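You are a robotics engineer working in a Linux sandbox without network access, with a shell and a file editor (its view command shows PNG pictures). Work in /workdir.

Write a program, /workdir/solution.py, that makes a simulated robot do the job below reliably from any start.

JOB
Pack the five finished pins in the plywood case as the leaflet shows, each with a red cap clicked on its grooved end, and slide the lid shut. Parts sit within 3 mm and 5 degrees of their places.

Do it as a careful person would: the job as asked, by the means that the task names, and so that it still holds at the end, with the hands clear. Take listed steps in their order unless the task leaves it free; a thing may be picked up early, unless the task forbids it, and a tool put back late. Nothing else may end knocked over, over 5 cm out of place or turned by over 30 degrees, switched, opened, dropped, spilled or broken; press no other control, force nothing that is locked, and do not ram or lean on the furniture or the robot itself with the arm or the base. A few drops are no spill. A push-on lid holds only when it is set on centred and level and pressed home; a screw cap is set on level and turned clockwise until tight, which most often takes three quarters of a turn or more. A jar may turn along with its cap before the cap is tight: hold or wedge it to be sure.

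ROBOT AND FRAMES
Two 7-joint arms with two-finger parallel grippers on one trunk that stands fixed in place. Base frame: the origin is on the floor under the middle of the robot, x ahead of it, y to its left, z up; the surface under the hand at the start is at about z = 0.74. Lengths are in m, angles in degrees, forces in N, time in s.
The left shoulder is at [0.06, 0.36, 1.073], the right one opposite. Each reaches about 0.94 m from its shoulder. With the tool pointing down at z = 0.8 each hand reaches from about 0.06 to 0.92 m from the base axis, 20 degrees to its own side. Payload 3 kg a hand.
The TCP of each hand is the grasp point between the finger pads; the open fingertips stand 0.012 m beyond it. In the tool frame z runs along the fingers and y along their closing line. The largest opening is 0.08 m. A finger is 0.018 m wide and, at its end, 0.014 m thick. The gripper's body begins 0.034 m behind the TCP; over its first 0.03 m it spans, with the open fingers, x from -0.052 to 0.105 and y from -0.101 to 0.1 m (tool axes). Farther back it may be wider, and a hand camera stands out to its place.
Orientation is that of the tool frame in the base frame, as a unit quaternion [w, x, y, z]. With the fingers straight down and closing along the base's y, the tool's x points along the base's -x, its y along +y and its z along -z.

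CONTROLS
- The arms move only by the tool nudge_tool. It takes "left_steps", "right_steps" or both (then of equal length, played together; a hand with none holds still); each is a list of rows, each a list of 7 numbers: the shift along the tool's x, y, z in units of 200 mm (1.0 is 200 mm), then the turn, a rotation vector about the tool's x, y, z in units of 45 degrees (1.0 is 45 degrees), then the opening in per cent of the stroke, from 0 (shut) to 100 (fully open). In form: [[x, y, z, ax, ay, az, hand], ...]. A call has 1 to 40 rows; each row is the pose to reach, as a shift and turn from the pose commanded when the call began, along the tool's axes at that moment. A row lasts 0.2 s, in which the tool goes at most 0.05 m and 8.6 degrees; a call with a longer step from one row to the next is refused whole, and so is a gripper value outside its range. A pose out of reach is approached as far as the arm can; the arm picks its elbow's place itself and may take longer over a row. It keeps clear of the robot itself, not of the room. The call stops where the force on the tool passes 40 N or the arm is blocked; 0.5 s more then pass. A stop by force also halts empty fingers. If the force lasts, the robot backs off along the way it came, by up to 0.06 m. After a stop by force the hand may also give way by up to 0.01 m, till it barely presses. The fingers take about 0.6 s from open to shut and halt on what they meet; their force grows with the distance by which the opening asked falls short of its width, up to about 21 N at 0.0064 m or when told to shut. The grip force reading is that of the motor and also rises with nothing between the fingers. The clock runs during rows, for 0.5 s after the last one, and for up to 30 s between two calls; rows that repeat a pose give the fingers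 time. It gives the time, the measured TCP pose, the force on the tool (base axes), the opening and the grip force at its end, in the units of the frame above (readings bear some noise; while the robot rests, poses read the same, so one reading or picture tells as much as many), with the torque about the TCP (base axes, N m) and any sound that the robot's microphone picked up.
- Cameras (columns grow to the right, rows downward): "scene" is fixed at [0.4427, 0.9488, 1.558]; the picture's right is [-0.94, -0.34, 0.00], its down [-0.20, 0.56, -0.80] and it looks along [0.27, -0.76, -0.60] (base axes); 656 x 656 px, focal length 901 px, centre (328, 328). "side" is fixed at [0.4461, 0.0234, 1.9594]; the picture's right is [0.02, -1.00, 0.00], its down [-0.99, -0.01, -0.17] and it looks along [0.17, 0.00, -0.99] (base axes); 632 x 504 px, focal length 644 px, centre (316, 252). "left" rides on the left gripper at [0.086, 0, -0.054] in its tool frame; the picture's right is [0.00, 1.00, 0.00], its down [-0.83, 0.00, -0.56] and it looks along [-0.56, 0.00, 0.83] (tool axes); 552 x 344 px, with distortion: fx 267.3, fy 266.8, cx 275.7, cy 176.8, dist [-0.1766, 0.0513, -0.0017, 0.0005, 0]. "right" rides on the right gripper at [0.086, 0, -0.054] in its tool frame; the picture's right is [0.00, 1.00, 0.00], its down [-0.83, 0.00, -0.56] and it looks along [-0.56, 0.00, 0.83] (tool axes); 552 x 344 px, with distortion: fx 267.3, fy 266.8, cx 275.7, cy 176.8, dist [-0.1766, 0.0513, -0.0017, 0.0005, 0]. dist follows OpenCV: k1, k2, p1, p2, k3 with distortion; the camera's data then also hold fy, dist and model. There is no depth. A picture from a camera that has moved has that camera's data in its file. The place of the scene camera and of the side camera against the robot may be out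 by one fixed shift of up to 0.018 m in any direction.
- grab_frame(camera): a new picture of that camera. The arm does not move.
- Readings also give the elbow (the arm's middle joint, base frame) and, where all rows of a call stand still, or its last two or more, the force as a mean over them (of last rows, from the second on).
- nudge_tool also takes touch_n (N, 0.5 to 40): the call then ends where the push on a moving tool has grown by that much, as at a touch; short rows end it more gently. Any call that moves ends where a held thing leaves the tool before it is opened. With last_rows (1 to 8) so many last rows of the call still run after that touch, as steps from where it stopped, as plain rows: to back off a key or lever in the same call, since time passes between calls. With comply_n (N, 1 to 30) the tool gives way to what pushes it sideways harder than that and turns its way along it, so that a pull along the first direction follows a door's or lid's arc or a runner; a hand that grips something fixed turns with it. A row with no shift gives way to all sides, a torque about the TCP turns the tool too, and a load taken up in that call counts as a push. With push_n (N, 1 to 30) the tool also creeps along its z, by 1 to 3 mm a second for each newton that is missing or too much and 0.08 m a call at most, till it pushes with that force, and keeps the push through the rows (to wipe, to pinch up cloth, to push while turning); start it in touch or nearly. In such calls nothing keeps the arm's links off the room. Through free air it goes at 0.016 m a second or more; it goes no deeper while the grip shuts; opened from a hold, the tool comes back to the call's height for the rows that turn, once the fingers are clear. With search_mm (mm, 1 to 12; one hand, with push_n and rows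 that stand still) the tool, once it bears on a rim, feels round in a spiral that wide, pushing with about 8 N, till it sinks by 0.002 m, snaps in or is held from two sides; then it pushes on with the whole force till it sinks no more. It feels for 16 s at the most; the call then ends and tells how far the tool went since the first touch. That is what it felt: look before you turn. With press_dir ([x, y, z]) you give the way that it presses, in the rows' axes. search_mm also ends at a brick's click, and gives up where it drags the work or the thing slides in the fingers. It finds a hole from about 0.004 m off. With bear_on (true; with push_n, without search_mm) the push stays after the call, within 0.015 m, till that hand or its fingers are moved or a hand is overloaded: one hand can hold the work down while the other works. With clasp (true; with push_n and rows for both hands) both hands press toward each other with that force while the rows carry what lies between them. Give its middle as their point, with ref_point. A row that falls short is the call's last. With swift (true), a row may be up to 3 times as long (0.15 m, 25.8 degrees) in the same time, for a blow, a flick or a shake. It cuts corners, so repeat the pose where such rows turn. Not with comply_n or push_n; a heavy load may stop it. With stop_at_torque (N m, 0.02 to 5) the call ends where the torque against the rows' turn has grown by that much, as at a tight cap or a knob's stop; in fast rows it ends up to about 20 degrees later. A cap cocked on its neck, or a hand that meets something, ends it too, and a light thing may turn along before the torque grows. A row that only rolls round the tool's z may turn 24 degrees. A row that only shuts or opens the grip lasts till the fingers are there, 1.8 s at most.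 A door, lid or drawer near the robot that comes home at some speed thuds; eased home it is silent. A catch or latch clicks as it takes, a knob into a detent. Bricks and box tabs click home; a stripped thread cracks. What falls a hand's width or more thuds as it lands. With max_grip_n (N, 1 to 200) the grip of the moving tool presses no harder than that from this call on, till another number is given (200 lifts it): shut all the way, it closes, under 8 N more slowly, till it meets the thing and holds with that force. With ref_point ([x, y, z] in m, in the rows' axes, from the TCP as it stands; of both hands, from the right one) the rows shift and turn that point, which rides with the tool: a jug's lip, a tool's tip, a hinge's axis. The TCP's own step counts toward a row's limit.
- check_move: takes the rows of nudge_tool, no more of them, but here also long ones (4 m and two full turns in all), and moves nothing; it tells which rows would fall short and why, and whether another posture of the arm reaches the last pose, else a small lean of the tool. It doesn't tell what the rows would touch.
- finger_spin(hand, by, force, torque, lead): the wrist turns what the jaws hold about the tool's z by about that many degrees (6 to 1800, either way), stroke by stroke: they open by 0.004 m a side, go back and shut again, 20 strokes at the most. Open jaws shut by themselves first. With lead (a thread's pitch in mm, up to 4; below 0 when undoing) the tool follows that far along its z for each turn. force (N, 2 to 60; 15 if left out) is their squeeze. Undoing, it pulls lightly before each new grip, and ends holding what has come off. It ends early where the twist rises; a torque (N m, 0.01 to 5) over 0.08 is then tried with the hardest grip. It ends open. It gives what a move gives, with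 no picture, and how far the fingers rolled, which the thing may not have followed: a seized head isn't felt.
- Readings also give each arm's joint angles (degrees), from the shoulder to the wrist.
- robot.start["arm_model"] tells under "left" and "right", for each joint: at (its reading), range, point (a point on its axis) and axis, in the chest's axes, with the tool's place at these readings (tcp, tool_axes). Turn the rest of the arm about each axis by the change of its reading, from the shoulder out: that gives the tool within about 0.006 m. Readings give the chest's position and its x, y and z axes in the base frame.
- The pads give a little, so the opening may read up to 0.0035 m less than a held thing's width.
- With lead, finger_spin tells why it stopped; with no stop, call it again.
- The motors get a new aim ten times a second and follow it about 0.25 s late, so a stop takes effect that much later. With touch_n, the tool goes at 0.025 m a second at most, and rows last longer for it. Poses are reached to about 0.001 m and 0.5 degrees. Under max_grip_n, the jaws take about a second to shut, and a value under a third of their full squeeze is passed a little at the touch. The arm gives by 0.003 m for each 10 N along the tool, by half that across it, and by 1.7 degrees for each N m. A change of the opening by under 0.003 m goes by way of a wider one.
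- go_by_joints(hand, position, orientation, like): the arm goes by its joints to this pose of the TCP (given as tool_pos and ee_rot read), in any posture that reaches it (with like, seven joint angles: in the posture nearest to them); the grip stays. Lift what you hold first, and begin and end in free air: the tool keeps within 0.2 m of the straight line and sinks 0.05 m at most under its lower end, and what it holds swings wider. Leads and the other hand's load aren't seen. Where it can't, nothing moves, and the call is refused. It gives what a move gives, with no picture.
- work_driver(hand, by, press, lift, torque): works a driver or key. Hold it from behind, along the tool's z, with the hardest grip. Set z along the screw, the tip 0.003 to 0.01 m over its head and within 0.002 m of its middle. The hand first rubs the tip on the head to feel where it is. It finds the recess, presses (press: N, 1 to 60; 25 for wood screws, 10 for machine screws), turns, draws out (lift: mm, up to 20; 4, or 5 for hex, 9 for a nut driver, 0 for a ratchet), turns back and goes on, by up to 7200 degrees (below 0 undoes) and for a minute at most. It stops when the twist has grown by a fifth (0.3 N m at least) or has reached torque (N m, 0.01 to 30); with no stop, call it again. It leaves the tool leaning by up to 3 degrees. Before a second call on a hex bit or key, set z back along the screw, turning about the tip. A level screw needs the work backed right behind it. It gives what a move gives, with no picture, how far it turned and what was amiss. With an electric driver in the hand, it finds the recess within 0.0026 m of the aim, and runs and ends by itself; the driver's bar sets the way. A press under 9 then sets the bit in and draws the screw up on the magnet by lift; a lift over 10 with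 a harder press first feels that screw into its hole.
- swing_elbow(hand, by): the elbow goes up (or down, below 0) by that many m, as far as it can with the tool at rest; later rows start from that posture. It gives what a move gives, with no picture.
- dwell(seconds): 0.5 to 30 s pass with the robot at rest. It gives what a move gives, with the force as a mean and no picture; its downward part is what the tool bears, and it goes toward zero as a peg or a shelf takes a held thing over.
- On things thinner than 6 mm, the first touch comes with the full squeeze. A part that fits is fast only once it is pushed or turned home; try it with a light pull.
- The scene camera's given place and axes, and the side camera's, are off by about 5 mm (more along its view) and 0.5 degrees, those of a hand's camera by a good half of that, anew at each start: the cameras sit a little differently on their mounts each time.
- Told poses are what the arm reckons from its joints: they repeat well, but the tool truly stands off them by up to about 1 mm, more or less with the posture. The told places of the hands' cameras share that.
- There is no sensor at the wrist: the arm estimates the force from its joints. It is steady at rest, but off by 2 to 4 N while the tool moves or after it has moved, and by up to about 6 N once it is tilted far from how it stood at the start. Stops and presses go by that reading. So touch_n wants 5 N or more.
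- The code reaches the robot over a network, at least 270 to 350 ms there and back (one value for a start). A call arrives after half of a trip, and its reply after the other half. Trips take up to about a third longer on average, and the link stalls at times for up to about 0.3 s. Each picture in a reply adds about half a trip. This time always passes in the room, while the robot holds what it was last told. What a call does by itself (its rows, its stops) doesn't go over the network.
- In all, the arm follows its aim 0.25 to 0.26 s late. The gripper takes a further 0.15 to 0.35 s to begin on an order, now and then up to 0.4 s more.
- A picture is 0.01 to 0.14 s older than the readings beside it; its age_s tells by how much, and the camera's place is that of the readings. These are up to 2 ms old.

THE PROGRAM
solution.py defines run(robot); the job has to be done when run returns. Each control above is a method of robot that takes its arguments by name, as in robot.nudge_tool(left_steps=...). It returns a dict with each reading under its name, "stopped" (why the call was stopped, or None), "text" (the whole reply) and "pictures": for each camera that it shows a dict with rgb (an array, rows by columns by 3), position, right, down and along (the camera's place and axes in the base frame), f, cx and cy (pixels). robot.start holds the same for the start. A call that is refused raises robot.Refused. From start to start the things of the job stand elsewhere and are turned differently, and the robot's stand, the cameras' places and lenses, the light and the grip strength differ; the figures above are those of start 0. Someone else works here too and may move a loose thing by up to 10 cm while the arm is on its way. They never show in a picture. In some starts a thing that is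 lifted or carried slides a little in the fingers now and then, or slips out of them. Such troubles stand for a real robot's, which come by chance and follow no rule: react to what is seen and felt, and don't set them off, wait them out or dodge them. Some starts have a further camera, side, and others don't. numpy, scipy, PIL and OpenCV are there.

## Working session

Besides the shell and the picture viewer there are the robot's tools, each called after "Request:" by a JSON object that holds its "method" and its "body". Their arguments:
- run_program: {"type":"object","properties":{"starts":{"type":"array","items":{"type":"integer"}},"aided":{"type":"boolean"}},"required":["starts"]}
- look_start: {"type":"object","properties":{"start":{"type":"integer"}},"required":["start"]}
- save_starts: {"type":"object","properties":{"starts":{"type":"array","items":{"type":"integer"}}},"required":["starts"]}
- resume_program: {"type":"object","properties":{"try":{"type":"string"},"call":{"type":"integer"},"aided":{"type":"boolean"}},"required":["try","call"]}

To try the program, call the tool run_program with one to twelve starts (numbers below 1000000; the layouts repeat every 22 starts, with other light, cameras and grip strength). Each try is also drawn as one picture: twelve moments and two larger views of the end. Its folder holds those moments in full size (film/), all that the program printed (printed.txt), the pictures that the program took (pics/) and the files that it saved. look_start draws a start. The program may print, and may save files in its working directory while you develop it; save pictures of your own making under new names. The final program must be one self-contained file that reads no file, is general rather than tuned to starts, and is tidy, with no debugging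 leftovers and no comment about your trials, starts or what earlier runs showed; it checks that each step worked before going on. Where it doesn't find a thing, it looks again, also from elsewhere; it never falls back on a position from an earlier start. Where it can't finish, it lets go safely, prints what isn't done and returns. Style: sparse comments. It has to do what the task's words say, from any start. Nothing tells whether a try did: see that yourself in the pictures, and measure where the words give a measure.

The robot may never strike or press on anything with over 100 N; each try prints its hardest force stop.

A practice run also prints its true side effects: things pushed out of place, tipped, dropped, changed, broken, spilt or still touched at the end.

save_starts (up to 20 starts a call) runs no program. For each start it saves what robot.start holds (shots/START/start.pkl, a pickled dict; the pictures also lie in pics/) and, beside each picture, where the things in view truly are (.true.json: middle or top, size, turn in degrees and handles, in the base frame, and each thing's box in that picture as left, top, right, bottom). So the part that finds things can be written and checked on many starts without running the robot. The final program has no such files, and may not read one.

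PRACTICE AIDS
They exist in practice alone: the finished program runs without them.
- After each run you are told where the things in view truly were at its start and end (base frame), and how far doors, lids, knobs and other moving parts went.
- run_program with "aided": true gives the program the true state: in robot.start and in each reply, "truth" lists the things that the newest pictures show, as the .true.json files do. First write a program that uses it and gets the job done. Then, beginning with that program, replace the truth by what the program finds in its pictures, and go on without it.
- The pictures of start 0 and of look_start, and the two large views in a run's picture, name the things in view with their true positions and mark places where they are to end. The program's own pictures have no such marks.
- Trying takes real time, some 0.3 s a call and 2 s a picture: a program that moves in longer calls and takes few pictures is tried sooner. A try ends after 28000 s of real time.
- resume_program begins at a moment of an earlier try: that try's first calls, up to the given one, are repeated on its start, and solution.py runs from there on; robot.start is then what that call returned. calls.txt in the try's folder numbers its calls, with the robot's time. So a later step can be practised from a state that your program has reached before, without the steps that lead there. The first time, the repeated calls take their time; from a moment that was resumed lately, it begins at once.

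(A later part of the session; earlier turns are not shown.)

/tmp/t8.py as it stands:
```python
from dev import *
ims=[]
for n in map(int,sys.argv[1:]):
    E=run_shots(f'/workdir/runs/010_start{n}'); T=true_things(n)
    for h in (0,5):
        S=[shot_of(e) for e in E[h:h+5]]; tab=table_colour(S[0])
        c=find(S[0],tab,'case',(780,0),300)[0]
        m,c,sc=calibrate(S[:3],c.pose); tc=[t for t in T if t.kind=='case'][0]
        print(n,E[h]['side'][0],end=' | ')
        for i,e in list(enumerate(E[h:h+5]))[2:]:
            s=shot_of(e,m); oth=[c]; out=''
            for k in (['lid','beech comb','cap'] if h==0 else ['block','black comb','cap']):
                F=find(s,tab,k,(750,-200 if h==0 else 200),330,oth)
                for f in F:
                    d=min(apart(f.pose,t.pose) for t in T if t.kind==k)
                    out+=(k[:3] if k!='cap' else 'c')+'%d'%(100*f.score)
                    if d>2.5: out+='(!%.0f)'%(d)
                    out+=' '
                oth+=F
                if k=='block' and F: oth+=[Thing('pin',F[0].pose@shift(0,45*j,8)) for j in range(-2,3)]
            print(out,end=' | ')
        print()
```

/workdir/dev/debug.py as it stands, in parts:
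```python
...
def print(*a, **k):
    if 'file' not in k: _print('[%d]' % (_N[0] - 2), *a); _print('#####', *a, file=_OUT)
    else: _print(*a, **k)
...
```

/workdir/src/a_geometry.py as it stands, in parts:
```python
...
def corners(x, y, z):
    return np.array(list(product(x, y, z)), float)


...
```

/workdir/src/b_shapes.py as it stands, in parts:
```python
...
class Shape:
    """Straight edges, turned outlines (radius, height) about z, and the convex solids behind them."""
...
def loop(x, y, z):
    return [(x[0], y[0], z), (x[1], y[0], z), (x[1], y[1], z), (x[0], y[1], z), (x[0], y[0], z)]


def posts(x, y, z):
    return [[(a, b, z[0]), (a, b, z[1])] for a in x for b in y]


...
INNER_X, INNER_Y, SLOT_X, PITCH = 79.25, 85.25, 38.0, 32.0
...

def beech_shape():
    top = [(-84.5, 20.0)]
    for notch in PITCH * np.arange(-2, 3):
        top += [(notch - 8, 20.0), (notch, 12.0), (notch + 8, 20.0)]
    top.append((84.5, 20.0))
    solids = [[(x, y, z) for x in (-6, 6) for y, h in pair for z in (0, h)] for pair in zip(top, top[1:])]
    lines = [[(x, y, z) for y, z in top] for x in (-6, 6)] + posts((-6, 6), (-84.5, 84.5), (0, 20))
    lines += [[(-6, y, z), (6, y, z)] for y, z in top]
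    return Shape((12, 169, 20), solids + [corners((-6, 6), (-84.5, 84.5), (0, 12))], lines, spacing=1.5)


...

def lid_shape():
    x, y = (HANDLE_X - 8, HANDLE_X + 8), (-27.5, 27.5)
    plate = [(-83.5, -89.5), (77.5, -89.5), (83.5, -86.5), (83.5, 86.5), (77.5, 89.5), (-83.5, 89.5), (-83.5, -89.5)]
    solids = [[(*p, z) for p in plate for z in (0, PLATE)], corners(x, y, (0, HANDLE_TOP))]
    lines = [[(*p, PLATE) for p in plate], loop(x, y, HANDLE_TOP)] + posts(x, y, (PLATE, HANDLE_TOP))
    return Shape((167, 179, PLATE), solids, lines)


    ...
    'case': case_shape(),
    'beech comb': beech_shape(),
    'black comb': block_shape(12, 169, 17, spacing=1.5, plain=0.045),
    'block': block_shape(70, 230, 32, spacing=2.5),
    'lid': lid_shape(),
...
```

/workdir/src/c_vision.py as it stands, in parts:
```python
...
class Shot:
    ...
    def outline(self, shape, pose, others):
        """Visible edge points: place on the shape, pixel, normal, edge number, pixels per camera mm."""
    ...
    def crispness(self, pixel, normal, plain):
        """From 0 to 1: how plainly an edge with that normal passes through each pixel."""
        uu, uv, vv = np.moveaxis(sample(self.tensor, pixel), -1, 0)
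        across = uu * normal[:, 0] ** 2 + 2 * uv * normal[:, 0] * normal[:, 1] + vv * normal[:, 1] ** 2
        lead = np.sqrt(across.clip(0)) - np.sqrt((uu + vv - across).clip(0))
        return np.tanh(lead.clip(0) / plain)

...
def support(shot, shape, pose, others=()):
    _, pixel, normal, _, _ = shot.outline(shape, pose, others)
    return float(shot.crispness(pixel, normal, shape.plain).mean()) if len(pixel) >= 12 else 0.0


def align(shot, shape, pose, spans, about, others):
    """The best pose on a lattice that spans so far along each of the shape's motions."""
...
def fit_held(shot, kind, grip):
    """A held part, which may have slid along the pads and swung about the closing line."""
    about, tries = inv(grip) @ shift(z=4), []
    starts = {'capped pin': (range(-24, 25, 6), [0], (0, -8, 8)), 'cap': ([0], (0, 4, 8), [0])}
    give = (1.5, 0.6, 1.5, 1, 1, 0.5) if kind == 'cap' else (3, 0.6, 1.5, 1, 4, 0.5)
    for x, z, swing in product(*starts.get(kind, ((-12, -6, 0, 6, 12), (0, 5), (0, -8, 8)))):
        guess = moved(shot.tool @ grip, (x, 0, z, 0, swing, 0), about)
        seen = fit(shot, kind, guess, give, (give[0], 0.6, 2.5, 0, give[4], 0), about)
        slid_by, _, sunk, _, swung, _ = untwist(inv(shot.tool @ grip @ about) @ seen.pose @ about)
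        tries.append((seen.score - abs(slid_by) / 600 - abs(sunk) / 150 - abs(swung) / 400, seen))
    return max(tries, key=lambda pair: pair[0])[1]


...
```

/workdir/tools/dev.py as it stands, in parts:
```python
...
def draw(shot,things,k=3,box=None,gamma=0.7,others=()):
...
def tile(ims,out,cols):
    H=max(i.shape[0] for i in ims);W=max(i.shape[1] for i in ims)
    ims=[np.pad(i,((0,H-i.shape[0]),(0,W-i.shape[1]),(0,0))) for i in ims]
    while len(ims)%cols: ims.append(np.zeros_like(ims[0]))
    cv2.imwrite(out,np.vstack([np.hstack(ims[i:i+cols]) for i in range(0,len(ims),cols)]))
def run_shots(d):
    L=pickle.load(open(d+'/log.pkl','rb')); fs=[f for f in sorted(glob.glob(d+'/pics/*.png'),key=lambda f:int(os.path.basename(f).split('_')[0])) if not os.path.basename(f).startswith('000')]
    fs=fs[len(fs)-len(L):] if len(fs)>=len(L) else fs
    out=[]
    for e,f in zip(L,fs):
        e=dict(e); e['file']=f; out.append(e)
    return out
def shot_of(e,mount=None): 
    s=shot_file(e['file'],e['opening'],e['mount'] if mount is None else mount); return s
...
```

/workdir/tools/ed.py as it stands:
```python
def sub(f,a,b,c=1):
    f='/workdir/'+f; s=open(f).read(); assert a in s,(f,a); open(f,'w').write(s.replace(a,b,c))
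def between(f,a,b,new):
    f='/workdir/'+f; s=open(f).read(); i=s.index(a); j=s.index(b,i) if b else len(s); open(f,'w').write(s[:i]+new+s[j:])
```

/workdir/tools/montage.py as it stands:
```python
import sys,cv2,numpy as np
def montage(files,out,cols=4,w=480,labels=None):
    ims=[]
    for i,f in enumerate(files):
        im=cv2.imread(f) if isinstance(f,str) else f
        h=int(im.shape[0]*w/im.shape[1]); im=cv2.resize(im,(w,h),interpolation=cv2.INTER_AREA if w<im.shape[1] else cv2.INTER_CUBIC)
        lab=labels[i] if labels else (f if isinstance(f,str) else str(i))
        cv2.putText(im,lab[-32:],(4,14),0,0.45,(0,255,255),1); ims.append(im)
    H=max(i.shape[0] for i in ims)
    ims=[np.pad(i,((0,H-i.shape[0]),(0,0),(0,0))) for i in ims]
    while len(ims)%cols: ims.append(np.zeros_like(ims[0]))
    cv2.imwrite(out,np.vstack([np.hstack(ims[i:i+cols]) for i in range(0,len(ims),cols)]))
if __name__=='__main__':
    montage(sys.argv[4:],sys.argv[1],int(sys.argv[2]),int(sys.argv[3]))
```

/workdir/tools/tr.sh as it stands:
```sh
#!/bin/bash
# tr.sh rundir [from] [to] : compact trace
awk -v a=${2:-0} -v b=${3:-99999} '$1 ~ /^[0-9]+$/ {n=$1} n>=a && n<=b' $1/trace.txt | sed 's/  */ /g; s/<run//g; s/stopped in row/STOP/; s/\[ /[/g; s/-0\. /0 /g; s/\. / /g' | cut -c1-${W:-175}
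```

```bash
cd /workdir && W=200 tools/tr.sh runs/017_start3 | grep -v LOOK | sed 's/fit run<run case//; s/run<run//; s/ q [-0-9 ]*//'; ./py - <<'EOF'
from dev import *
E=run_shots('/workdir/runs/017_start3')
tile([draw(shot_of(e),[],3,box=[200,30,360,190],gamma=0.6) for e in E[:8]],'/workdir/view/a.png',4)
EOF
```

```text
 -1 525.8 l run [715 -38.3 102.6] yaw -83.5 [0 -0.2] w 11.0 F [-1.3 -0.3 0.3]
 0 525.8 r run [499.9 -479.8 309.8] yaw 0.2 [-0.2 -0.1] w 19.1 F [0.2 1 -1.2]
 1 528.2 l run [717 -35.8 101.4] yaw -82.5 [-15.6 -1.9] w 11.0 F [-0.8 -0.5 -1.1]
 2 530.6 l run [717.3 -35.7 78.2] yaw -83.0 [-15.5 -1.6] w 11.0 F [-0.4 0.1 -1 ]
 fit run case [680.8 -58.1 0 0 0 6.5] d [0.6 0.5 0 0 0 -0.1] 0.77 ERR [-0.2 -0.1 0 ] tilt 0 yaw -0.5
 [([0.681, -0.058, 0.769], -83.0, 0, [0.74, 0.798]), ([0.719, -0.053, 0.812], -83.0, 15, [0.782, 0.843])]
 4 533.0 l run [716.5 -35.4 64.7] yaw -83.0 [-15.7 -1.6] w 11.0 F [0.1 0.7 -0.7]
 fit run case [680.7 -58.3 0 0 0 6.5] d [0.5 0.4 0 0 0 -0.2] 0.76 ERR [-0.3 -0.3 0 ] tilt 0 yaw -0.5
 [([0.681, -0.058, 0.769], -83.0, 0, [0.74, 0.798]), ([0.718, -0.053, 0.799], -83.0, 15, [0.768, 0.829])]
 6 534.8 l run [716.2 -33.3 65 ] yaw -83.0 [-15.7 -1.6] w 11.0 F [-0.9 -2.2 0.4]
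 fit run case [680.3 -57 0 0 0 6.4] d [0.2 1.7 0 0 0 -0.3] 0.71 ERR [-0.7 0 0 ] tilt 0 yaw -0.6
 [([0.681, -0.057, 0.769], -83.0, 0, [0.74, 0.798]), ([0.718, -0.051, 0.799], -83.0, 15, [0.768, 0.83])]
 8 536.5 l run [716.3 -30.2 61.4] yaw -82.7 [-13.8 -1.4] w 11.0 F [-1 0.2 1.5]
 fit run case [680.7 -53.8 0 0 0 7.4] d [1 4.8 0 0 0 0.7] 0.76 ERR [-0.3 0.2 0 ] tilt 0 yaw 0.4
 [([0.681, -0.054, 0.769], -83.0, 0, [0.74, 0.798]), ([0.718, -0.048, 0.795], -83.0, 13, [0.767, 0.823])]
 10 538.1 l run [716.2 -32.5 60.1] yaw -82.8 [-11.2 -1 ] w 11.0 F [-0.8 -1.4 0.3]
 fit run case [681.3 -53.9 0 0 0 7.4] d [1.6 4.6 0 0 0 0.7] 0.71 ERR [0.3 0.1 0 ] tilt 0 yaw 0.4
 [([0.681, -0.054, 0.769], -83.0, 0, [0.74, 0.798]), ([0.718, -0.049, 0.793], -83.0, 11, [0.768, 0.817])]
 12 539.9 l run [716.6 -32.1 57.3] yaw -82.8 [-9.8 -1.2] w 11.0 F [-0.1 0.1 0.1]
 fit run case [680.3 -53.6 0 0 0 6.9] d [0.7 5.1 0 0 0 0.3] 0.69 ERR [-0.7 0.4 0 ] tilt 0 yaw -0.1
 [([0.681, -0.054, 0.769], -83.0, 0, [0.74, 0.798]), ([0.718, -0.049, 0.789], -83.0, 10, [0.767, 0.812])]
 14 541.5 l run [717 -33.4 54.9] yaw -82.7 [-7.5 -0.7] w 11.0 F [0.2 1.7 0.3]
 fit run case [680.5 -54.2 0 0 0 7 ] d [0.8 4.5 0 0 0 0.4] 0.76 ERR [-0.5 -0.2 0 ] tilt 0 yaw 0.0
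 [([0.681, -0.054, 0.769], -83.0, 0, [0.74, 0.798]), ([0.719, -0.05, 0.786], -83.0, 7, [0.767, 0.805])]
 16 543.1 l run [717.1 -33.3 52.3] yaw -82.7 [-5.1 -0.4] w 11.0 F [-1.1 1.5 0.3]
 fit run case [681.3 -54.3 0 0 0 7.2] d [1.6 4.2 0 0 0 0.5] 0.72 ERR [0.3 -0.3 0 ] tilt 0 yaw 0.2
 [([0.681, -0.054, 0.769], -83.0, 0, [0.74, 0.798]), ([0.719, -0.049, 0.783], -83.0, 5, [0.767, 0.799])]
 18 544.7 l run [717.2 -33.6 48.4] yaw -83.0 [-2.7 0.1] w 11.0 F [-0.3 -0.1 0.1]
 fit run case [681.3 -54.6 0 0 0 7.3] d [1.5 3.9 0 0 0 0.6] 0.74 ERR [0.3 -0.6 0 ] tilt 0 yaw 0.3
 [([0.681, -0.054, 0.769], -83.0, 0, [0.74, 0.798]), ([0.719, -0.049, 0.779], -83.0, 3, [0.766, 0.791])]
```

View /workdir/view/a.png

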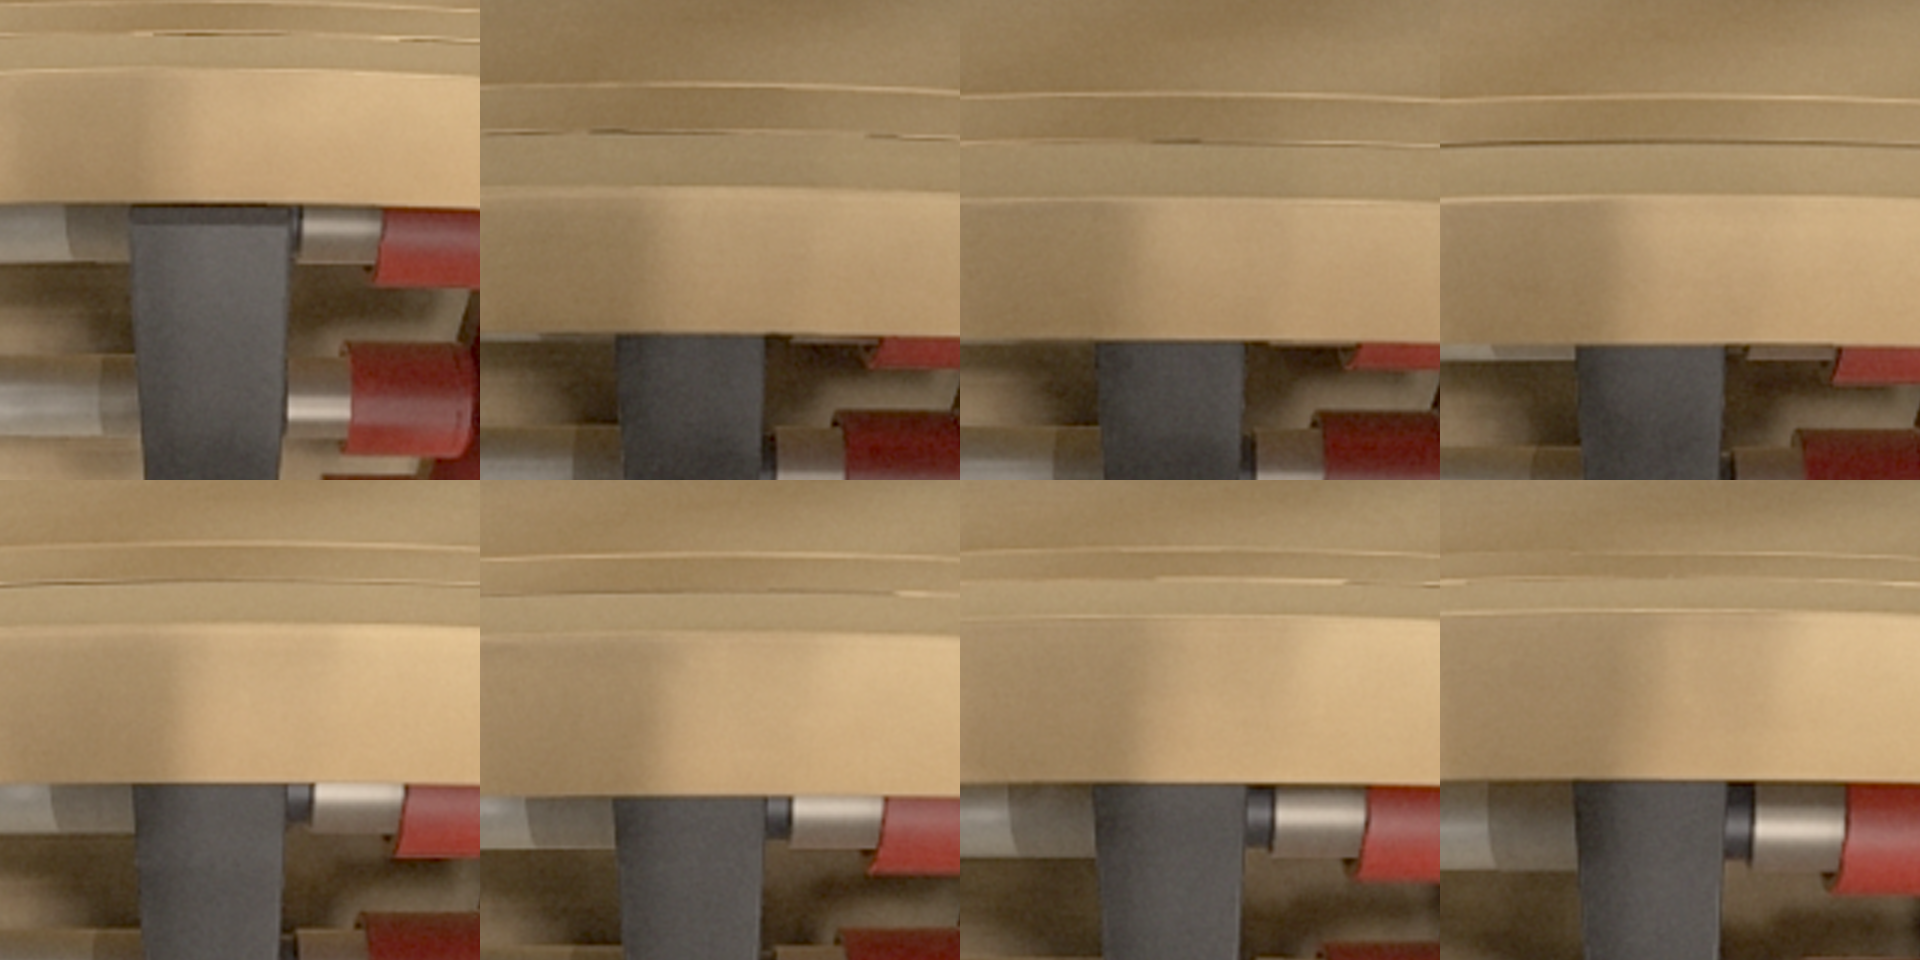

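```bash
cd /workdir && ./py - <<'EOF'
from ed import *
between('src/c_vision.py','def support(','def align(','''def support(shot, shape, pose, others=()):
    """From 0 to 1: how much of the outline the picture shows. Short edges count for more than their length."""
    _, pixel, normal, edge, _ = shot.outline(shape, pose, others)
    if len(pixel) < 12:
        return 0.0
    return float(np.average(shot.crispness(pixel, normal, shape.plain), weights=np.bincount(edge)[edge] ** -0.5))


''')
EOF
sed -i 's/g=nominal(kind,e\[.side.\]); t0/g=nominal(kind,e["side"]); g=g if not (kind=="black comb" and abs(apply(inv(s.tool)@f[0][1],(0,0,0))[0]+48)<8) else inv(comb_hold(L,kind,48)); t0/' tools/held_test.py
KINDS=comb ./py tools/held_test.py 015_start2 015_start3 015_start4 015_start5 015_start20 014_start2 014_start1| sed 's/  */ /g; s/\[ /[/g; s/-0\. /0 /g; s/\. / /g; s/ [0-9.]*s$//'; ./py /tmp/t8.py 1 8 9 13 17 20
```

```text
start2 36 comb [0.2 0.2 0.2 0.3 0 0 ] 0.71 (0.72) E [0.1 0.9 0.7] 0
start2 58 comb [-0.9 0.2 -0.1 -0.2 -0.2 -0.1] 0.83 (0.84) E [-0.2 1.2 1 ] 0
start2 252 comb [0.9 0.2 -0.6 0 1.6 0.1] 0.81 (0.78) E [-0.5 -0.6 -0.5] 2
start2 263 comb [0.8 0.3 -0.6 0.2 -0.9 -0.1] 0.79 (0.81) E [-0.4 0.2 -1.5] 6
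start2 299 comb [0.1 0.4 0 0.3 -2.3 0.1] 0.89 (0.87) E [-0.1 -0.9 1.3] 1
start3 36 comb [0.1 0.4 -1 -0.1 -0.4 0.2] 0.73 (0.75) E [-0.1 0.1 0.9] 0
start3 58 comb [-0.8 0.4 -0.4 -0.1 0 0.2] 0.73 (0.75) E [-0.3 -0.4 0.8] 0
start3 257 comb [-1 0.2 3.8 -0.1 3 0.5] 0.84 (0.84) E [-1.4 -1.5 -4 ] 0
start3 268 comb [-0.5 0.7 1.3 -0.1 -2.6 0.1] 0.86 (0.89) E [0.1 -1.1 0.9] 6
start3 279 comb [7.2 0.6 5.2 0.1 -6.6 -0.1] 0.90 (0.87) E [-1.7 6.5 -0.6] 5
start3 290 comb [5.2 0.6 6 0 -9.8 -0.2] 0.92 (0.92) E [-1.2 4.8 -0.1] 6
start3 312 comb [12.5 1 -0.2 0.1 -3.7 -0.2] 0.89 (0.85) E [-2.4 11.8 1.5] 3
start4 36 comb [-0.1 0.1 -0.5 0.1 -0.2 0 ] 0.75 (0.77) E [0.2 0.5 0.7] 0
start4 58 comb [-0.3 0.1 -1.1 0.2 -0.2 0.1] 0.81 (0.84) E [0.3 1.3 0.1] 1
start4 247 comb [12.7 0.2 -0.2 0.1 -0.8 0 ] 0.88 (0.84) E [-0.7 11.4 -0.1] 2
start4 258 comb [13 0.2 1.7 0 -1.7 0.3] 0.87 (0.87) E [-1.2 10.9 -3.2] 5
start4 269 comb [12.4 0 4.6 0 -3.5 0.4] 0.88 (0.88) E [-1.1 10.5 -6.3] 7
start4 280 comb [0.4 0.3 0.2 0 -11.2 -0.2] 0.91 (0.94) E [0.9 -1.6 -0.4] 6
start4 291 comb [-1.1 0.1 5.3 -0.2 -8.2 0.1] 0.85 (0.95) E [1 -0.9 -8.3] 8
start4 313 comb [13 0.3 -0.9 0.1 -0.3 0.1] 0.91 (0.88) E [-1.5 11.6 0 ] 2
start4 324 comb [-0.9 -0.1 3.6 0.2 -2.8 0.4] 0.95 (0.93) E [0.4 -2.3 -4.8] 5
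start5 36 comb [0.5 0.3 -0.7 0.1 -0.4 -0.2] 0.73 (0.75) E [-0.1 0.3 0.9] 0
start5 58 comb [0.5 0.2 -0.1 0 -0.1 0.1] 0.67 (0.69) E [-0.2 1 1.2] 1
start5 249 comb [-1.5 0.1 3.7 0 0.1 0.2] 0.84 (0.87) E [0.5 0.6 -2.7] 3
start5 260 comb [-1.7 0.2 -0.1 0.1 -2.1 0 ] 0.89 (0.90) E [0.5 0.4 -0.7] 2
start5 282 comb [-2.4 0.3 -0.2 0.2 -1.7 0 ] 0.95 (0.94) E [0.7 0.5 1.1] 1
start20 38 comb [-1.1 0 -0.3 0.1 -0.4 0.4] 0.71 (0.71) E [-0.3 1.5 0.5] 0
start20 52 comb [-0.6 0 -0.4 0.3 -0.3 0.2] 0.74 (0.76) E [-0.1 0.6 0.5] 1
start20 245 comb [-2.2 0.5 0.7 -0.1 -3.9 0 ] 0.93 (0.86) E [1.4 -2 4 ] 2
start20 256 comb [-1.7 0.3 1 0 -7.8 0.1] 0.91 (0.88) E [0.9 -1.8 3.2] 6
start20 285 comb [-2.2 0.3 -0.1 -0.1 0.1 0.3] 0.90 (0.77) E [0.7 -1.2 -0.1] 2
start2 36 comb [-0.5 0.1 0.2 0.3 -0.1 -0.2] 0.72 (0.74) E [0.3 0.2 0.8] 1
start2 58 comb [-0.1 0.1 -0.1 -0.1 -0.3 0.1] 0.82 (0.84) E [0 0.9 1 ] 0
start2 252 comb [-0.9 0.3 -0.7 -0.1 -0.5 0.1] 0.87 (0.78) E [-0.1 -1.2 0.2] 1
start2 264 comb [6 0.2 0.2 0 -9.3 -0.4] 0.87 (0.78) E [-0.6 5.5 -0.1] 9
start2 276 comb [5.3 0 5.1 0 -11.3 0.2] 0.87 (0.86) E [-1 5.4 -5.6] 10
start1 38 comb [0 0.3 -1.2 -0.2 -0.4 0.3] 0.76 (0.78) E [-0.1 -0.1 0.6] 0
start1 52 comb [-0.6 0.3 -1 -0.6 -0.3 0 ] 0.78 (0.81) E [0.2 1 0.7] 1
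start1 253 comb [13 0.6 -0.3 0.1 -2.3 -0.2] 0.83 (0.73) E [0.1 10.9 1.6] 3
1 r | lid92 bee85 c97  | lid92 bee86 bee85  | lid85 bee76 bee72 c98  | 
1 l | blo82 c98 c97 c95 c95 c79  | blo75 bla86 bla83 c98 c98 c96 c89  | blo82 c96 c95 c92 c89 c89  | 
8 r | lid92 bee80 c97  | lid89 bee81 bee76  | lid82 bee71 bee64 c98  | 
8 l | blo83 bla66 c99 c99 c99 c98  | blo78 bla93 bla88 c99 c99(!3) c99 c98 c97  | blo86 bla82 c99 c98 c96 c96 c95  | 
9 r | lid93 bee84 c99  | lid92 bee86 bee85 c97  | lid82 bee76 bee71 c99  | 
9 l | blo86 bla90 c99 c98 c98 c90  | blo77 bla92 bla87 c99 c99 c98 c98 c94  | blo85 bla91 bla90 c99 c98 c98 c96 c94  | 
13 r | lid89 c97  | lid91 bee82 bee82 c91  | lid87 bee76 bee71 c98  | 
13 l | blo83 bla89 c98 c98 c95  | blo76 bla88 bla86 c99 c99 c97 c88  | blo86 bla95 bla82 c97 c97 c92 c92 c92  | 
17 r | lid91 bee79 bee77 c96  | lid93 bee79 bee79  | lid86 bee81 bee73 c98  | 
17 l | blo81 bla67 bla60(!214) c97 c96 c83 c83  | blo81 bla87 bla80 c98 c97 c96 c95  | blo86 bla93 bla87 c97 c96 c96 c95 c89  | 
20 r | lid88 bee82  | lid88 bee80 bee79  | lid82 bee70 bee70  | 
20 l | blo88 bla77 c99 c99 c98 c98 c98  | blo80 bla91 bla91 c99 c99 c99 c99 c98  | blo88 c98 c97 c96 c96 c95  | 
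```

```bash
cd /workdir && cp -r src /tmp/src_015 && ./py - <<'EOF'
from ed import *
between('src/c_vision.py','def support(','def align(','''def support(shot, shape, pose, others=()):
    _, pixel, normal, _, _ = shot.outline(shape, pose, others)
    return float(shot.crispness(pixel, normal, shape.plain).mean()) if len(pixel) >= 12 else 0.0


''')
between('src/b_shapes.py','def beech_shape','def lid_shape','''def comb_shape(teeth, back, **options):
    """A comb with the tips of its teeth and its back at those heights."""
    root, ends = teeth + 8 * np.sign(back - teeth), [(84.5, back), (-84.5, back)]
    edge = [(-84.5, teeth), *[(y + 8 * k, teeth if k else root) for y in PITCH * np.arange(-2, 3) for k in (-1, 0, 1)],
            (84.5, teeth)]
    solids = [[(x, y, z) for x in (-6, 6) for y, h in pair for z in (back, h)] for pair in zip(edge, edge[1:])]
    lines = [[(x, y, z) for y, z in edge + ends + edge[:1]] for x in (-6, 6)]
    lines += [[(-6, y, z), (6, y, z)] for y, z in edge + ends]
    solids.append(corners((-6, 6), (-84.5, 84.5), (back, root)))
    return Shape((12, 169, max(teeth, back)), solids, lines, spacing=1.5, **options)


def block_shape():
    x, y = (-35, 35), (-115, 115)
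    lines = [loop(x, y, 32)] + posts(x, y, (0, 32)) + [[(x[0], end, 0), (x[1], end, 0)] for end in y]
    return Shape((70, 230, 32), [corners(x, y, (0, 32))], lines, spacing=2.5)


''')
sub('src/b_shapes.py',"beech_shape(),","comb_shape(20, 0),")
sub('src/b_shapes.py',"block_shape(12, 169, 17, spacing=1.5, plain=0.045)","comb_shape(0, 17, plain=0.045)")
sub('src/b_shapes.py',"block_shape(70, 230, 32, spacing=2.5)","block_shape()")
sub('src/c_vision.py',"'cap': ([0], (0, 4, 8), [0])}","'cap': ([0], (0, 4, 8), [0]), 'black comb': ([0], [0], (0, -6, 6))}")
EOF
KINDS=comb ./py tools/held_test.py 015_start2 015_start3 015_start4 015_start5 015_start20 | sed 's/  */ /g; s/\[ /[/g; s/-0\. /0 /g; s/\. / /g; s/ [0-9.]*s$//'; ./py /tmp/t8.py 1 8 9 13 17 20 | sed 's/ c[0-9]*//g'; ./py -c "import cv2; print(cv2.__version__, cv2.createLineSegmentDetector)"
```

```text
start2 36 comb [0.4 0.2 0.1 0.1 0 0 ] 0.72 (0.72) E [0.1 0.7 0.8] 0
start2 58 comb [-0.8 0.2 -0.1 -0.2 -0.2 -0.1] 0.84 (0.84) E [-0.2 1.1 1.1] 0
start2 252 comb [1.1 0.1 -0.9 -0.1 -0.3 0.1] 0.82 (0.78) E [-0.5 -0.6 0.3] 2
start2 263 comb [0.8 0.3 -0.6 0.2 -0.9 -0.1] 0.81 (0.81) E [-0.4 0.2 -1.5] 6
start2 299 comb [0.1 0.4 0 0.3 -2.3 0.1] 0.88 (0.87) E [-0.1 -0.9 1.3] 1
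start3 36 comb [0.2 0.4 -1.1 -0.1 -0.4 0.2] 0.74 (0.75) E [-0.1 0.1 0.9] 0
start3 58 comb [-0.7 0.4 -0.5 -0.1 0.1 0.1] 0.76 (0.75) E [-0.3 -0.6 0.8] 0
start3 257 comb [-0.3 0.6 -0.2 0 -1.3 0.1] 0.81 (0.84) E [-0.9 -1.2 1.1] 0
start3 268 comb [-0.5 0.7 1.3 -0.1 -2.6 0.1] 0.88 (0.89) E [0.1 -1.1 0.9] 6
start3 279 comb [-0.3 0.7 2.3 -0.2 -4.2 0 ] 0.77 (0.87) E [-0.5 -0.7 1.7] 5
start3 290 comb [0.3 0.9 1.3 0.3 -10 -0.2] 0.76 (0.92) E [-0.1 -0.1 4.4] 6
start3 312 comb [-1 0.8 0.1 0.2 -1.7 0 ] 0.87 (0.85) E [-0.3 -1.3 0.7] 3
start4 36 comb [-0.2 0.1 -0.5 0.1 -0.2 0 ] 0.77 (0.77) E [0.2 0.5 0.7] 0
start4 58 comb [-0.2 0.1 -1.2 0.2 -0.2 0 ] 0.84 (0.84) E [0.3 1.2 0.2] 1
start4 247 comb [-0.1 0.2 0 -0.1 1.2 0.2] 0.82 (0.84) E [0.7 -1.1 -0.9] 2
start4 258 comb [0.3 0.4 -0.4 -0.3 -6.6 -0.2] 0.86 (0.87) E [0.6 -2.1 0.2] 5
start4 269 comb [-0.3 0.2 1 0.3 -5.5 0.1] 0.83 (0.88) E [0.6 -2.3 -2.5] 7
start4 280 comb [0.1 0.3 0.5 0.1 -8.9 0.1] 0.85 (0.94) E [0.8 -1.6 -1.3] 6
start4 291 comb [-0.9 -0.2 -0.1 0 3.1 -0.3] 0.59 (0.95) E [0.7 0 -5.9] 8
start4 313 comb [-0.3 0.1 0 0 2.1 0.3] 0.89 (0.88) E [0.2 -1.4 -1.5] 2
start4 324 comb [-0.3 0.3 0.5 0.1 -3.6 0.1] 0.90 (0.93) E [0.7 -1.8 -1.4] 5
start5 36 comb [0.9 0.3 -0.9 0.2 -0.2 -0.2] 0.77 (0.75) E [0.1 -0.1 1.1] 0
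start5 58 comb [0.5 0.3 -0.1 0 -0.1 0.1] 0.70 (0.69) E [-0.2 1 1.2] 1
start5 249 comb [-0.5 0.4 0.1 0.1 -0.5 0 ] 0.82 (0.87) E [0.5 1.6 1.1] 3
start5 260 comb [-1.7 0.2 -0.1 0.1 -2.1 0 ] 0.88 (0.90) E [0.5 0.4 -0.7] 2
start5 282 comb [-2.3 0.3 -0.4 0.2 -1.6 0 ] 0.94 (0.94) E [0.6 0.6 1.3] 1
start20 38 comb [-1 0 -0.4 -0.1 -0.3 0.4] 0.72 (0.71) E [-0.3 1.3 0.5] 0
start20 52 comb [-0.5 0 -0.5 0.2 -0.3 0.2] 0.76 (0.76) E [-0.1 0.5 0.6] 1
start20 245 comb [-1.2 0.5 0 0.2 -3.2 -0.1] 0.90 (0.86) E [1.4 -1 4.1] 2
start20 256 comb [-0.4 0.4 -0.6 0 -8.1 0.1] 0.88 (0.88) E [0.9 -0.5 5 ] 6
start20 285 comb [-2.1 0.3 -0.1 -0.1 0.2 0.3] 0.88 (0.77) E [0.7 -1.1 -0.1] 2
1 r | lid95 bee87  | lid95 bee86 bee86  | lid91 bee81 bee78  | 
1 l | blo83  | blo78 bla94 bla89  | blo83  | 
8 r | lid95 bee83  | lid93 bee83 bee79  | lid89 bee76 bee72  | 
8 l | blo84 bla70  | blo79 bla93 bla90(!3)  | blo85 bla80  | 
9 r | lid96 bee87  | lid95 bee88 bee87  | lid89 bee81 bee78  | 
9 l | blo85 bla91  | blo81 bla95 bla93  | blo85 bla89 bla89  | 
13 r | lid93  | lid94 bee84 bee84  | lid91 bee81 bee77  | 
13 l | blo84 bla91  | blo80 bla94 bla91  | blo85 bla93 bla84  | 
17 r | lid95 bee83 bee80  | lid96 bee83 bee81  | lid91 bee83 bee78  | 
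17 l | blo82 bla65(!215) bla64  | blo85 bla88 bla78  | blo86 bla91 bla83  | 
20 r | lid93 bee83  | lid93 bee83 bee81  | lid89 bee77 bee76  | 
20 l | blo86 bla80  | blo84 bla96 bla94  | blo87  | 
4.12.0 <built-in function createLineSegmentDetector>
```

```bash
cd /workdir
cat > tools/stats.py <<'EOF'
import sys,re,glob,collections,numpy as np
np.set_printoptions(precision=1,suppress=True,linewidth=200)
D=collections.defaultdict(list)
for d in sys.argv[1:]:
  for f in glob.glob(f'/workdir/runs/{d}*/trace.txt'):
    last=None
    for l in open(f):
        m=re.match(r'\s+fit (\S+) ([a-z ]+) \[(.*?)\] d \[(.*?)\] ([0-9.]+)',l)
        if not m or m[1].startswith(('find','calib','hunt','search')): last=None; continue
        key=('<'.join(m[1].split('<')[:2]),m[2]); v=[*map(float,m[4].split()),float(m[5])]
        if key==last:
            if v[6]>D[key][-1][6]: D[key][-1]=v
        else: D[key].append(v)
        last=key
for k,v in sorted(D.items()):
    v=np.array(v); print(*k,len(v),'score',np.percentile(v[:,6],[0,10,50]).round(2).tolist(),'lo',v[:,:6].min(0),'hi',v[:,:6].max(0))
EOF
./py tools/stats.py 015_start2 015_start4 015_start5 015_start3 014_start1 | sed 's/  */ /g; s/\[ /[/g; s/-0\. /0 /g; s/\. / /g'
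```

```text
cap_pin<run pin 35 score [0.76, 0.8, 0.87] lo [-0.1 -0.5 0 -0.1 0.2 0 ] hi [0.1 0.2 0 0.1 0.5 0 ]
check_lid<shut_lid lid 8 score [0.85, 0.86, 0.88] lo [-1.4 -0.6 -0.4 -0.2 -0.3 -0.4] hi [0 0 0.6 0.2 0 -0.1]
check_load<cap_pin cap 35 score [0.77, 0.84, 0.96] lo [-0.7 -0.3 -1.3 -0.1 -0.1 0 ] hi [0.5 0.2 0.1 0.1 0 0 ]
check_load<pack_comb beech comb 17 score [0.54, 0.59, 0.75] lo [-9.8 -0.3 -1.1 -0.8 -13.5 -0.3] hi [2.2 0.3 1.6 0.3 0.1 0.3]
check_load<pack_comb black comb 24 score [0.73, 0.77, 0.87] lo [-12.5 -0.8 -1.4 -0.2 -8.5 -0.4] hi [12.6 1.5 5 0.3 3.7 0.5]
check_load<pack_pin capped pin 35 score [0.62, 0.76, 0.84] lo [-1.7 -1 -1.4 -0.2 -1.7 -0.2] hi [1.5 1.4 1.8 0.1 1.2 0.4]
check_load<shut_lid lid 4 score [0.89, 0.9, 0.91] lo [-1.4 0 0.4 -0.3 -0.8 0 ] hi [0.2 0.3 0.8 0.2 -0.4 0.4]
check_packed<pack_comb beech comb 14 score [0.69, 0.73, 0.77] lo [-0.2 -0.6 0 -0.3 -0.2 0 ] hi [0.1 1 0.9 0.3 0.2 0 ]
check_packed<pack_comb black comb 11 score [0.76, 0.81, 0.85] lo [0 -0.4 -0.9 -0.3 0.1 0 ] hi [0.1 0.4 0.9 0.2 0.2 0 ]
check_packed<pack_pin capped pin 35 score [0.84, 0.85, 0.88] lo [-0.5 -1.4 -2.4 -0.2 -0.2 0 ] hi [0.6 1 1.9 0.2 0.4 0 ]
confirm<bring_case case 8 score [0.97, 0.97, 0.99] lo [-0.7 -6.6 0 0 0 -0.3] hi [0.6 1.2 0 0 0 0.2]
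confirm<cap_pin block 35 score [0.89, 0.91, 0.94] lo [-0.8 -0.6 0 0 0 -0.1] hi [0.6 0.5 0 0 0 0.4]
confirm<check_lid case 8 score [0.96, 0.97, 0.98] lo [-1.2 -0.6 0 0 0 -0.1] hi [3.3 0.5 0 0 0 0.9]
confirm<check_packed case 60 score [0.83, 0.87, 0.92] lo [-1.4 -5.1 0 0 0 -0.4] hi [2.9 6.5 0 0 0 1.3]
confirm<grasp beech comb 14 score [0.7, 0.82, 0.88] lo [-0.4 0 0 0 0 -0.1] hi [1.9 1.2 0 0 0 0.1]
confirm<grasp black comb 14 score [0.07, 0.72, 0.9] lo [-1.6 -0.6 0 0 0 -1.2] hi [1.6 6.1 0 0 0 0.7]
confirm<grasp cap 36 score [0.16, 0.99, 1.0] lo [-0.1 -1.5 0 0 0 0 ] hi [2.9 0.5 0 0 0 0 ]
confirm<grasp case 9 score [0.09, 0.63, 0.97] lo [-1.1 -1.8 0 0 0 0 ] hi [0.2 6.4 0 0 0 0.2]
confirm<grasp lid 4 score [0.9, 0.9, 0.91] lo [0.5 -0.2 0 0 0 -0.2] hi [0.8 0.7 0 0 0 0 ]
confirm<pack_comb case 41 score [0.58, 0.87, 0.9] lo [-1 -1.8 0 0 0 -0.1] hi [1 1.5 0 0 0 0.3]
confirm<pack_pin case 35 score [0.67, 0.73, 0.88] lo [-1.6 -2.3 0 0 0 -0.1] hi [0.7 2.5 0 0 0 0.3]
confirm<rake beech comb 10 score [0.7, 0.85, 0.9] lo [-1.8 -6.3 0 0 0 -0.3] hi [-0.6 1.8 0 0 0 0.1]
confirm<rake black comb 29 score [0.52, 0.55, 0.9] lo [-2.1 -2.4 0 0 0 -1.5] hi [1.3 3.9 0 0 0 0.2]
confirm<shut_lid case 4 score [0.93, 0.93, 0.94] lo [-1.6 -1.3 0 0 0 -0.3] hi [-0.1 1.4 0 0 0 0 ]
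draw_pin<pack_pin capped pin 35 score [0.78, 0.84, 0.9] lo [-1.2 -0.6 -0.5 -1.1 -0.9 0 ] hi [0.1 1.6 -0.1 0 -0.1 0 ]
```

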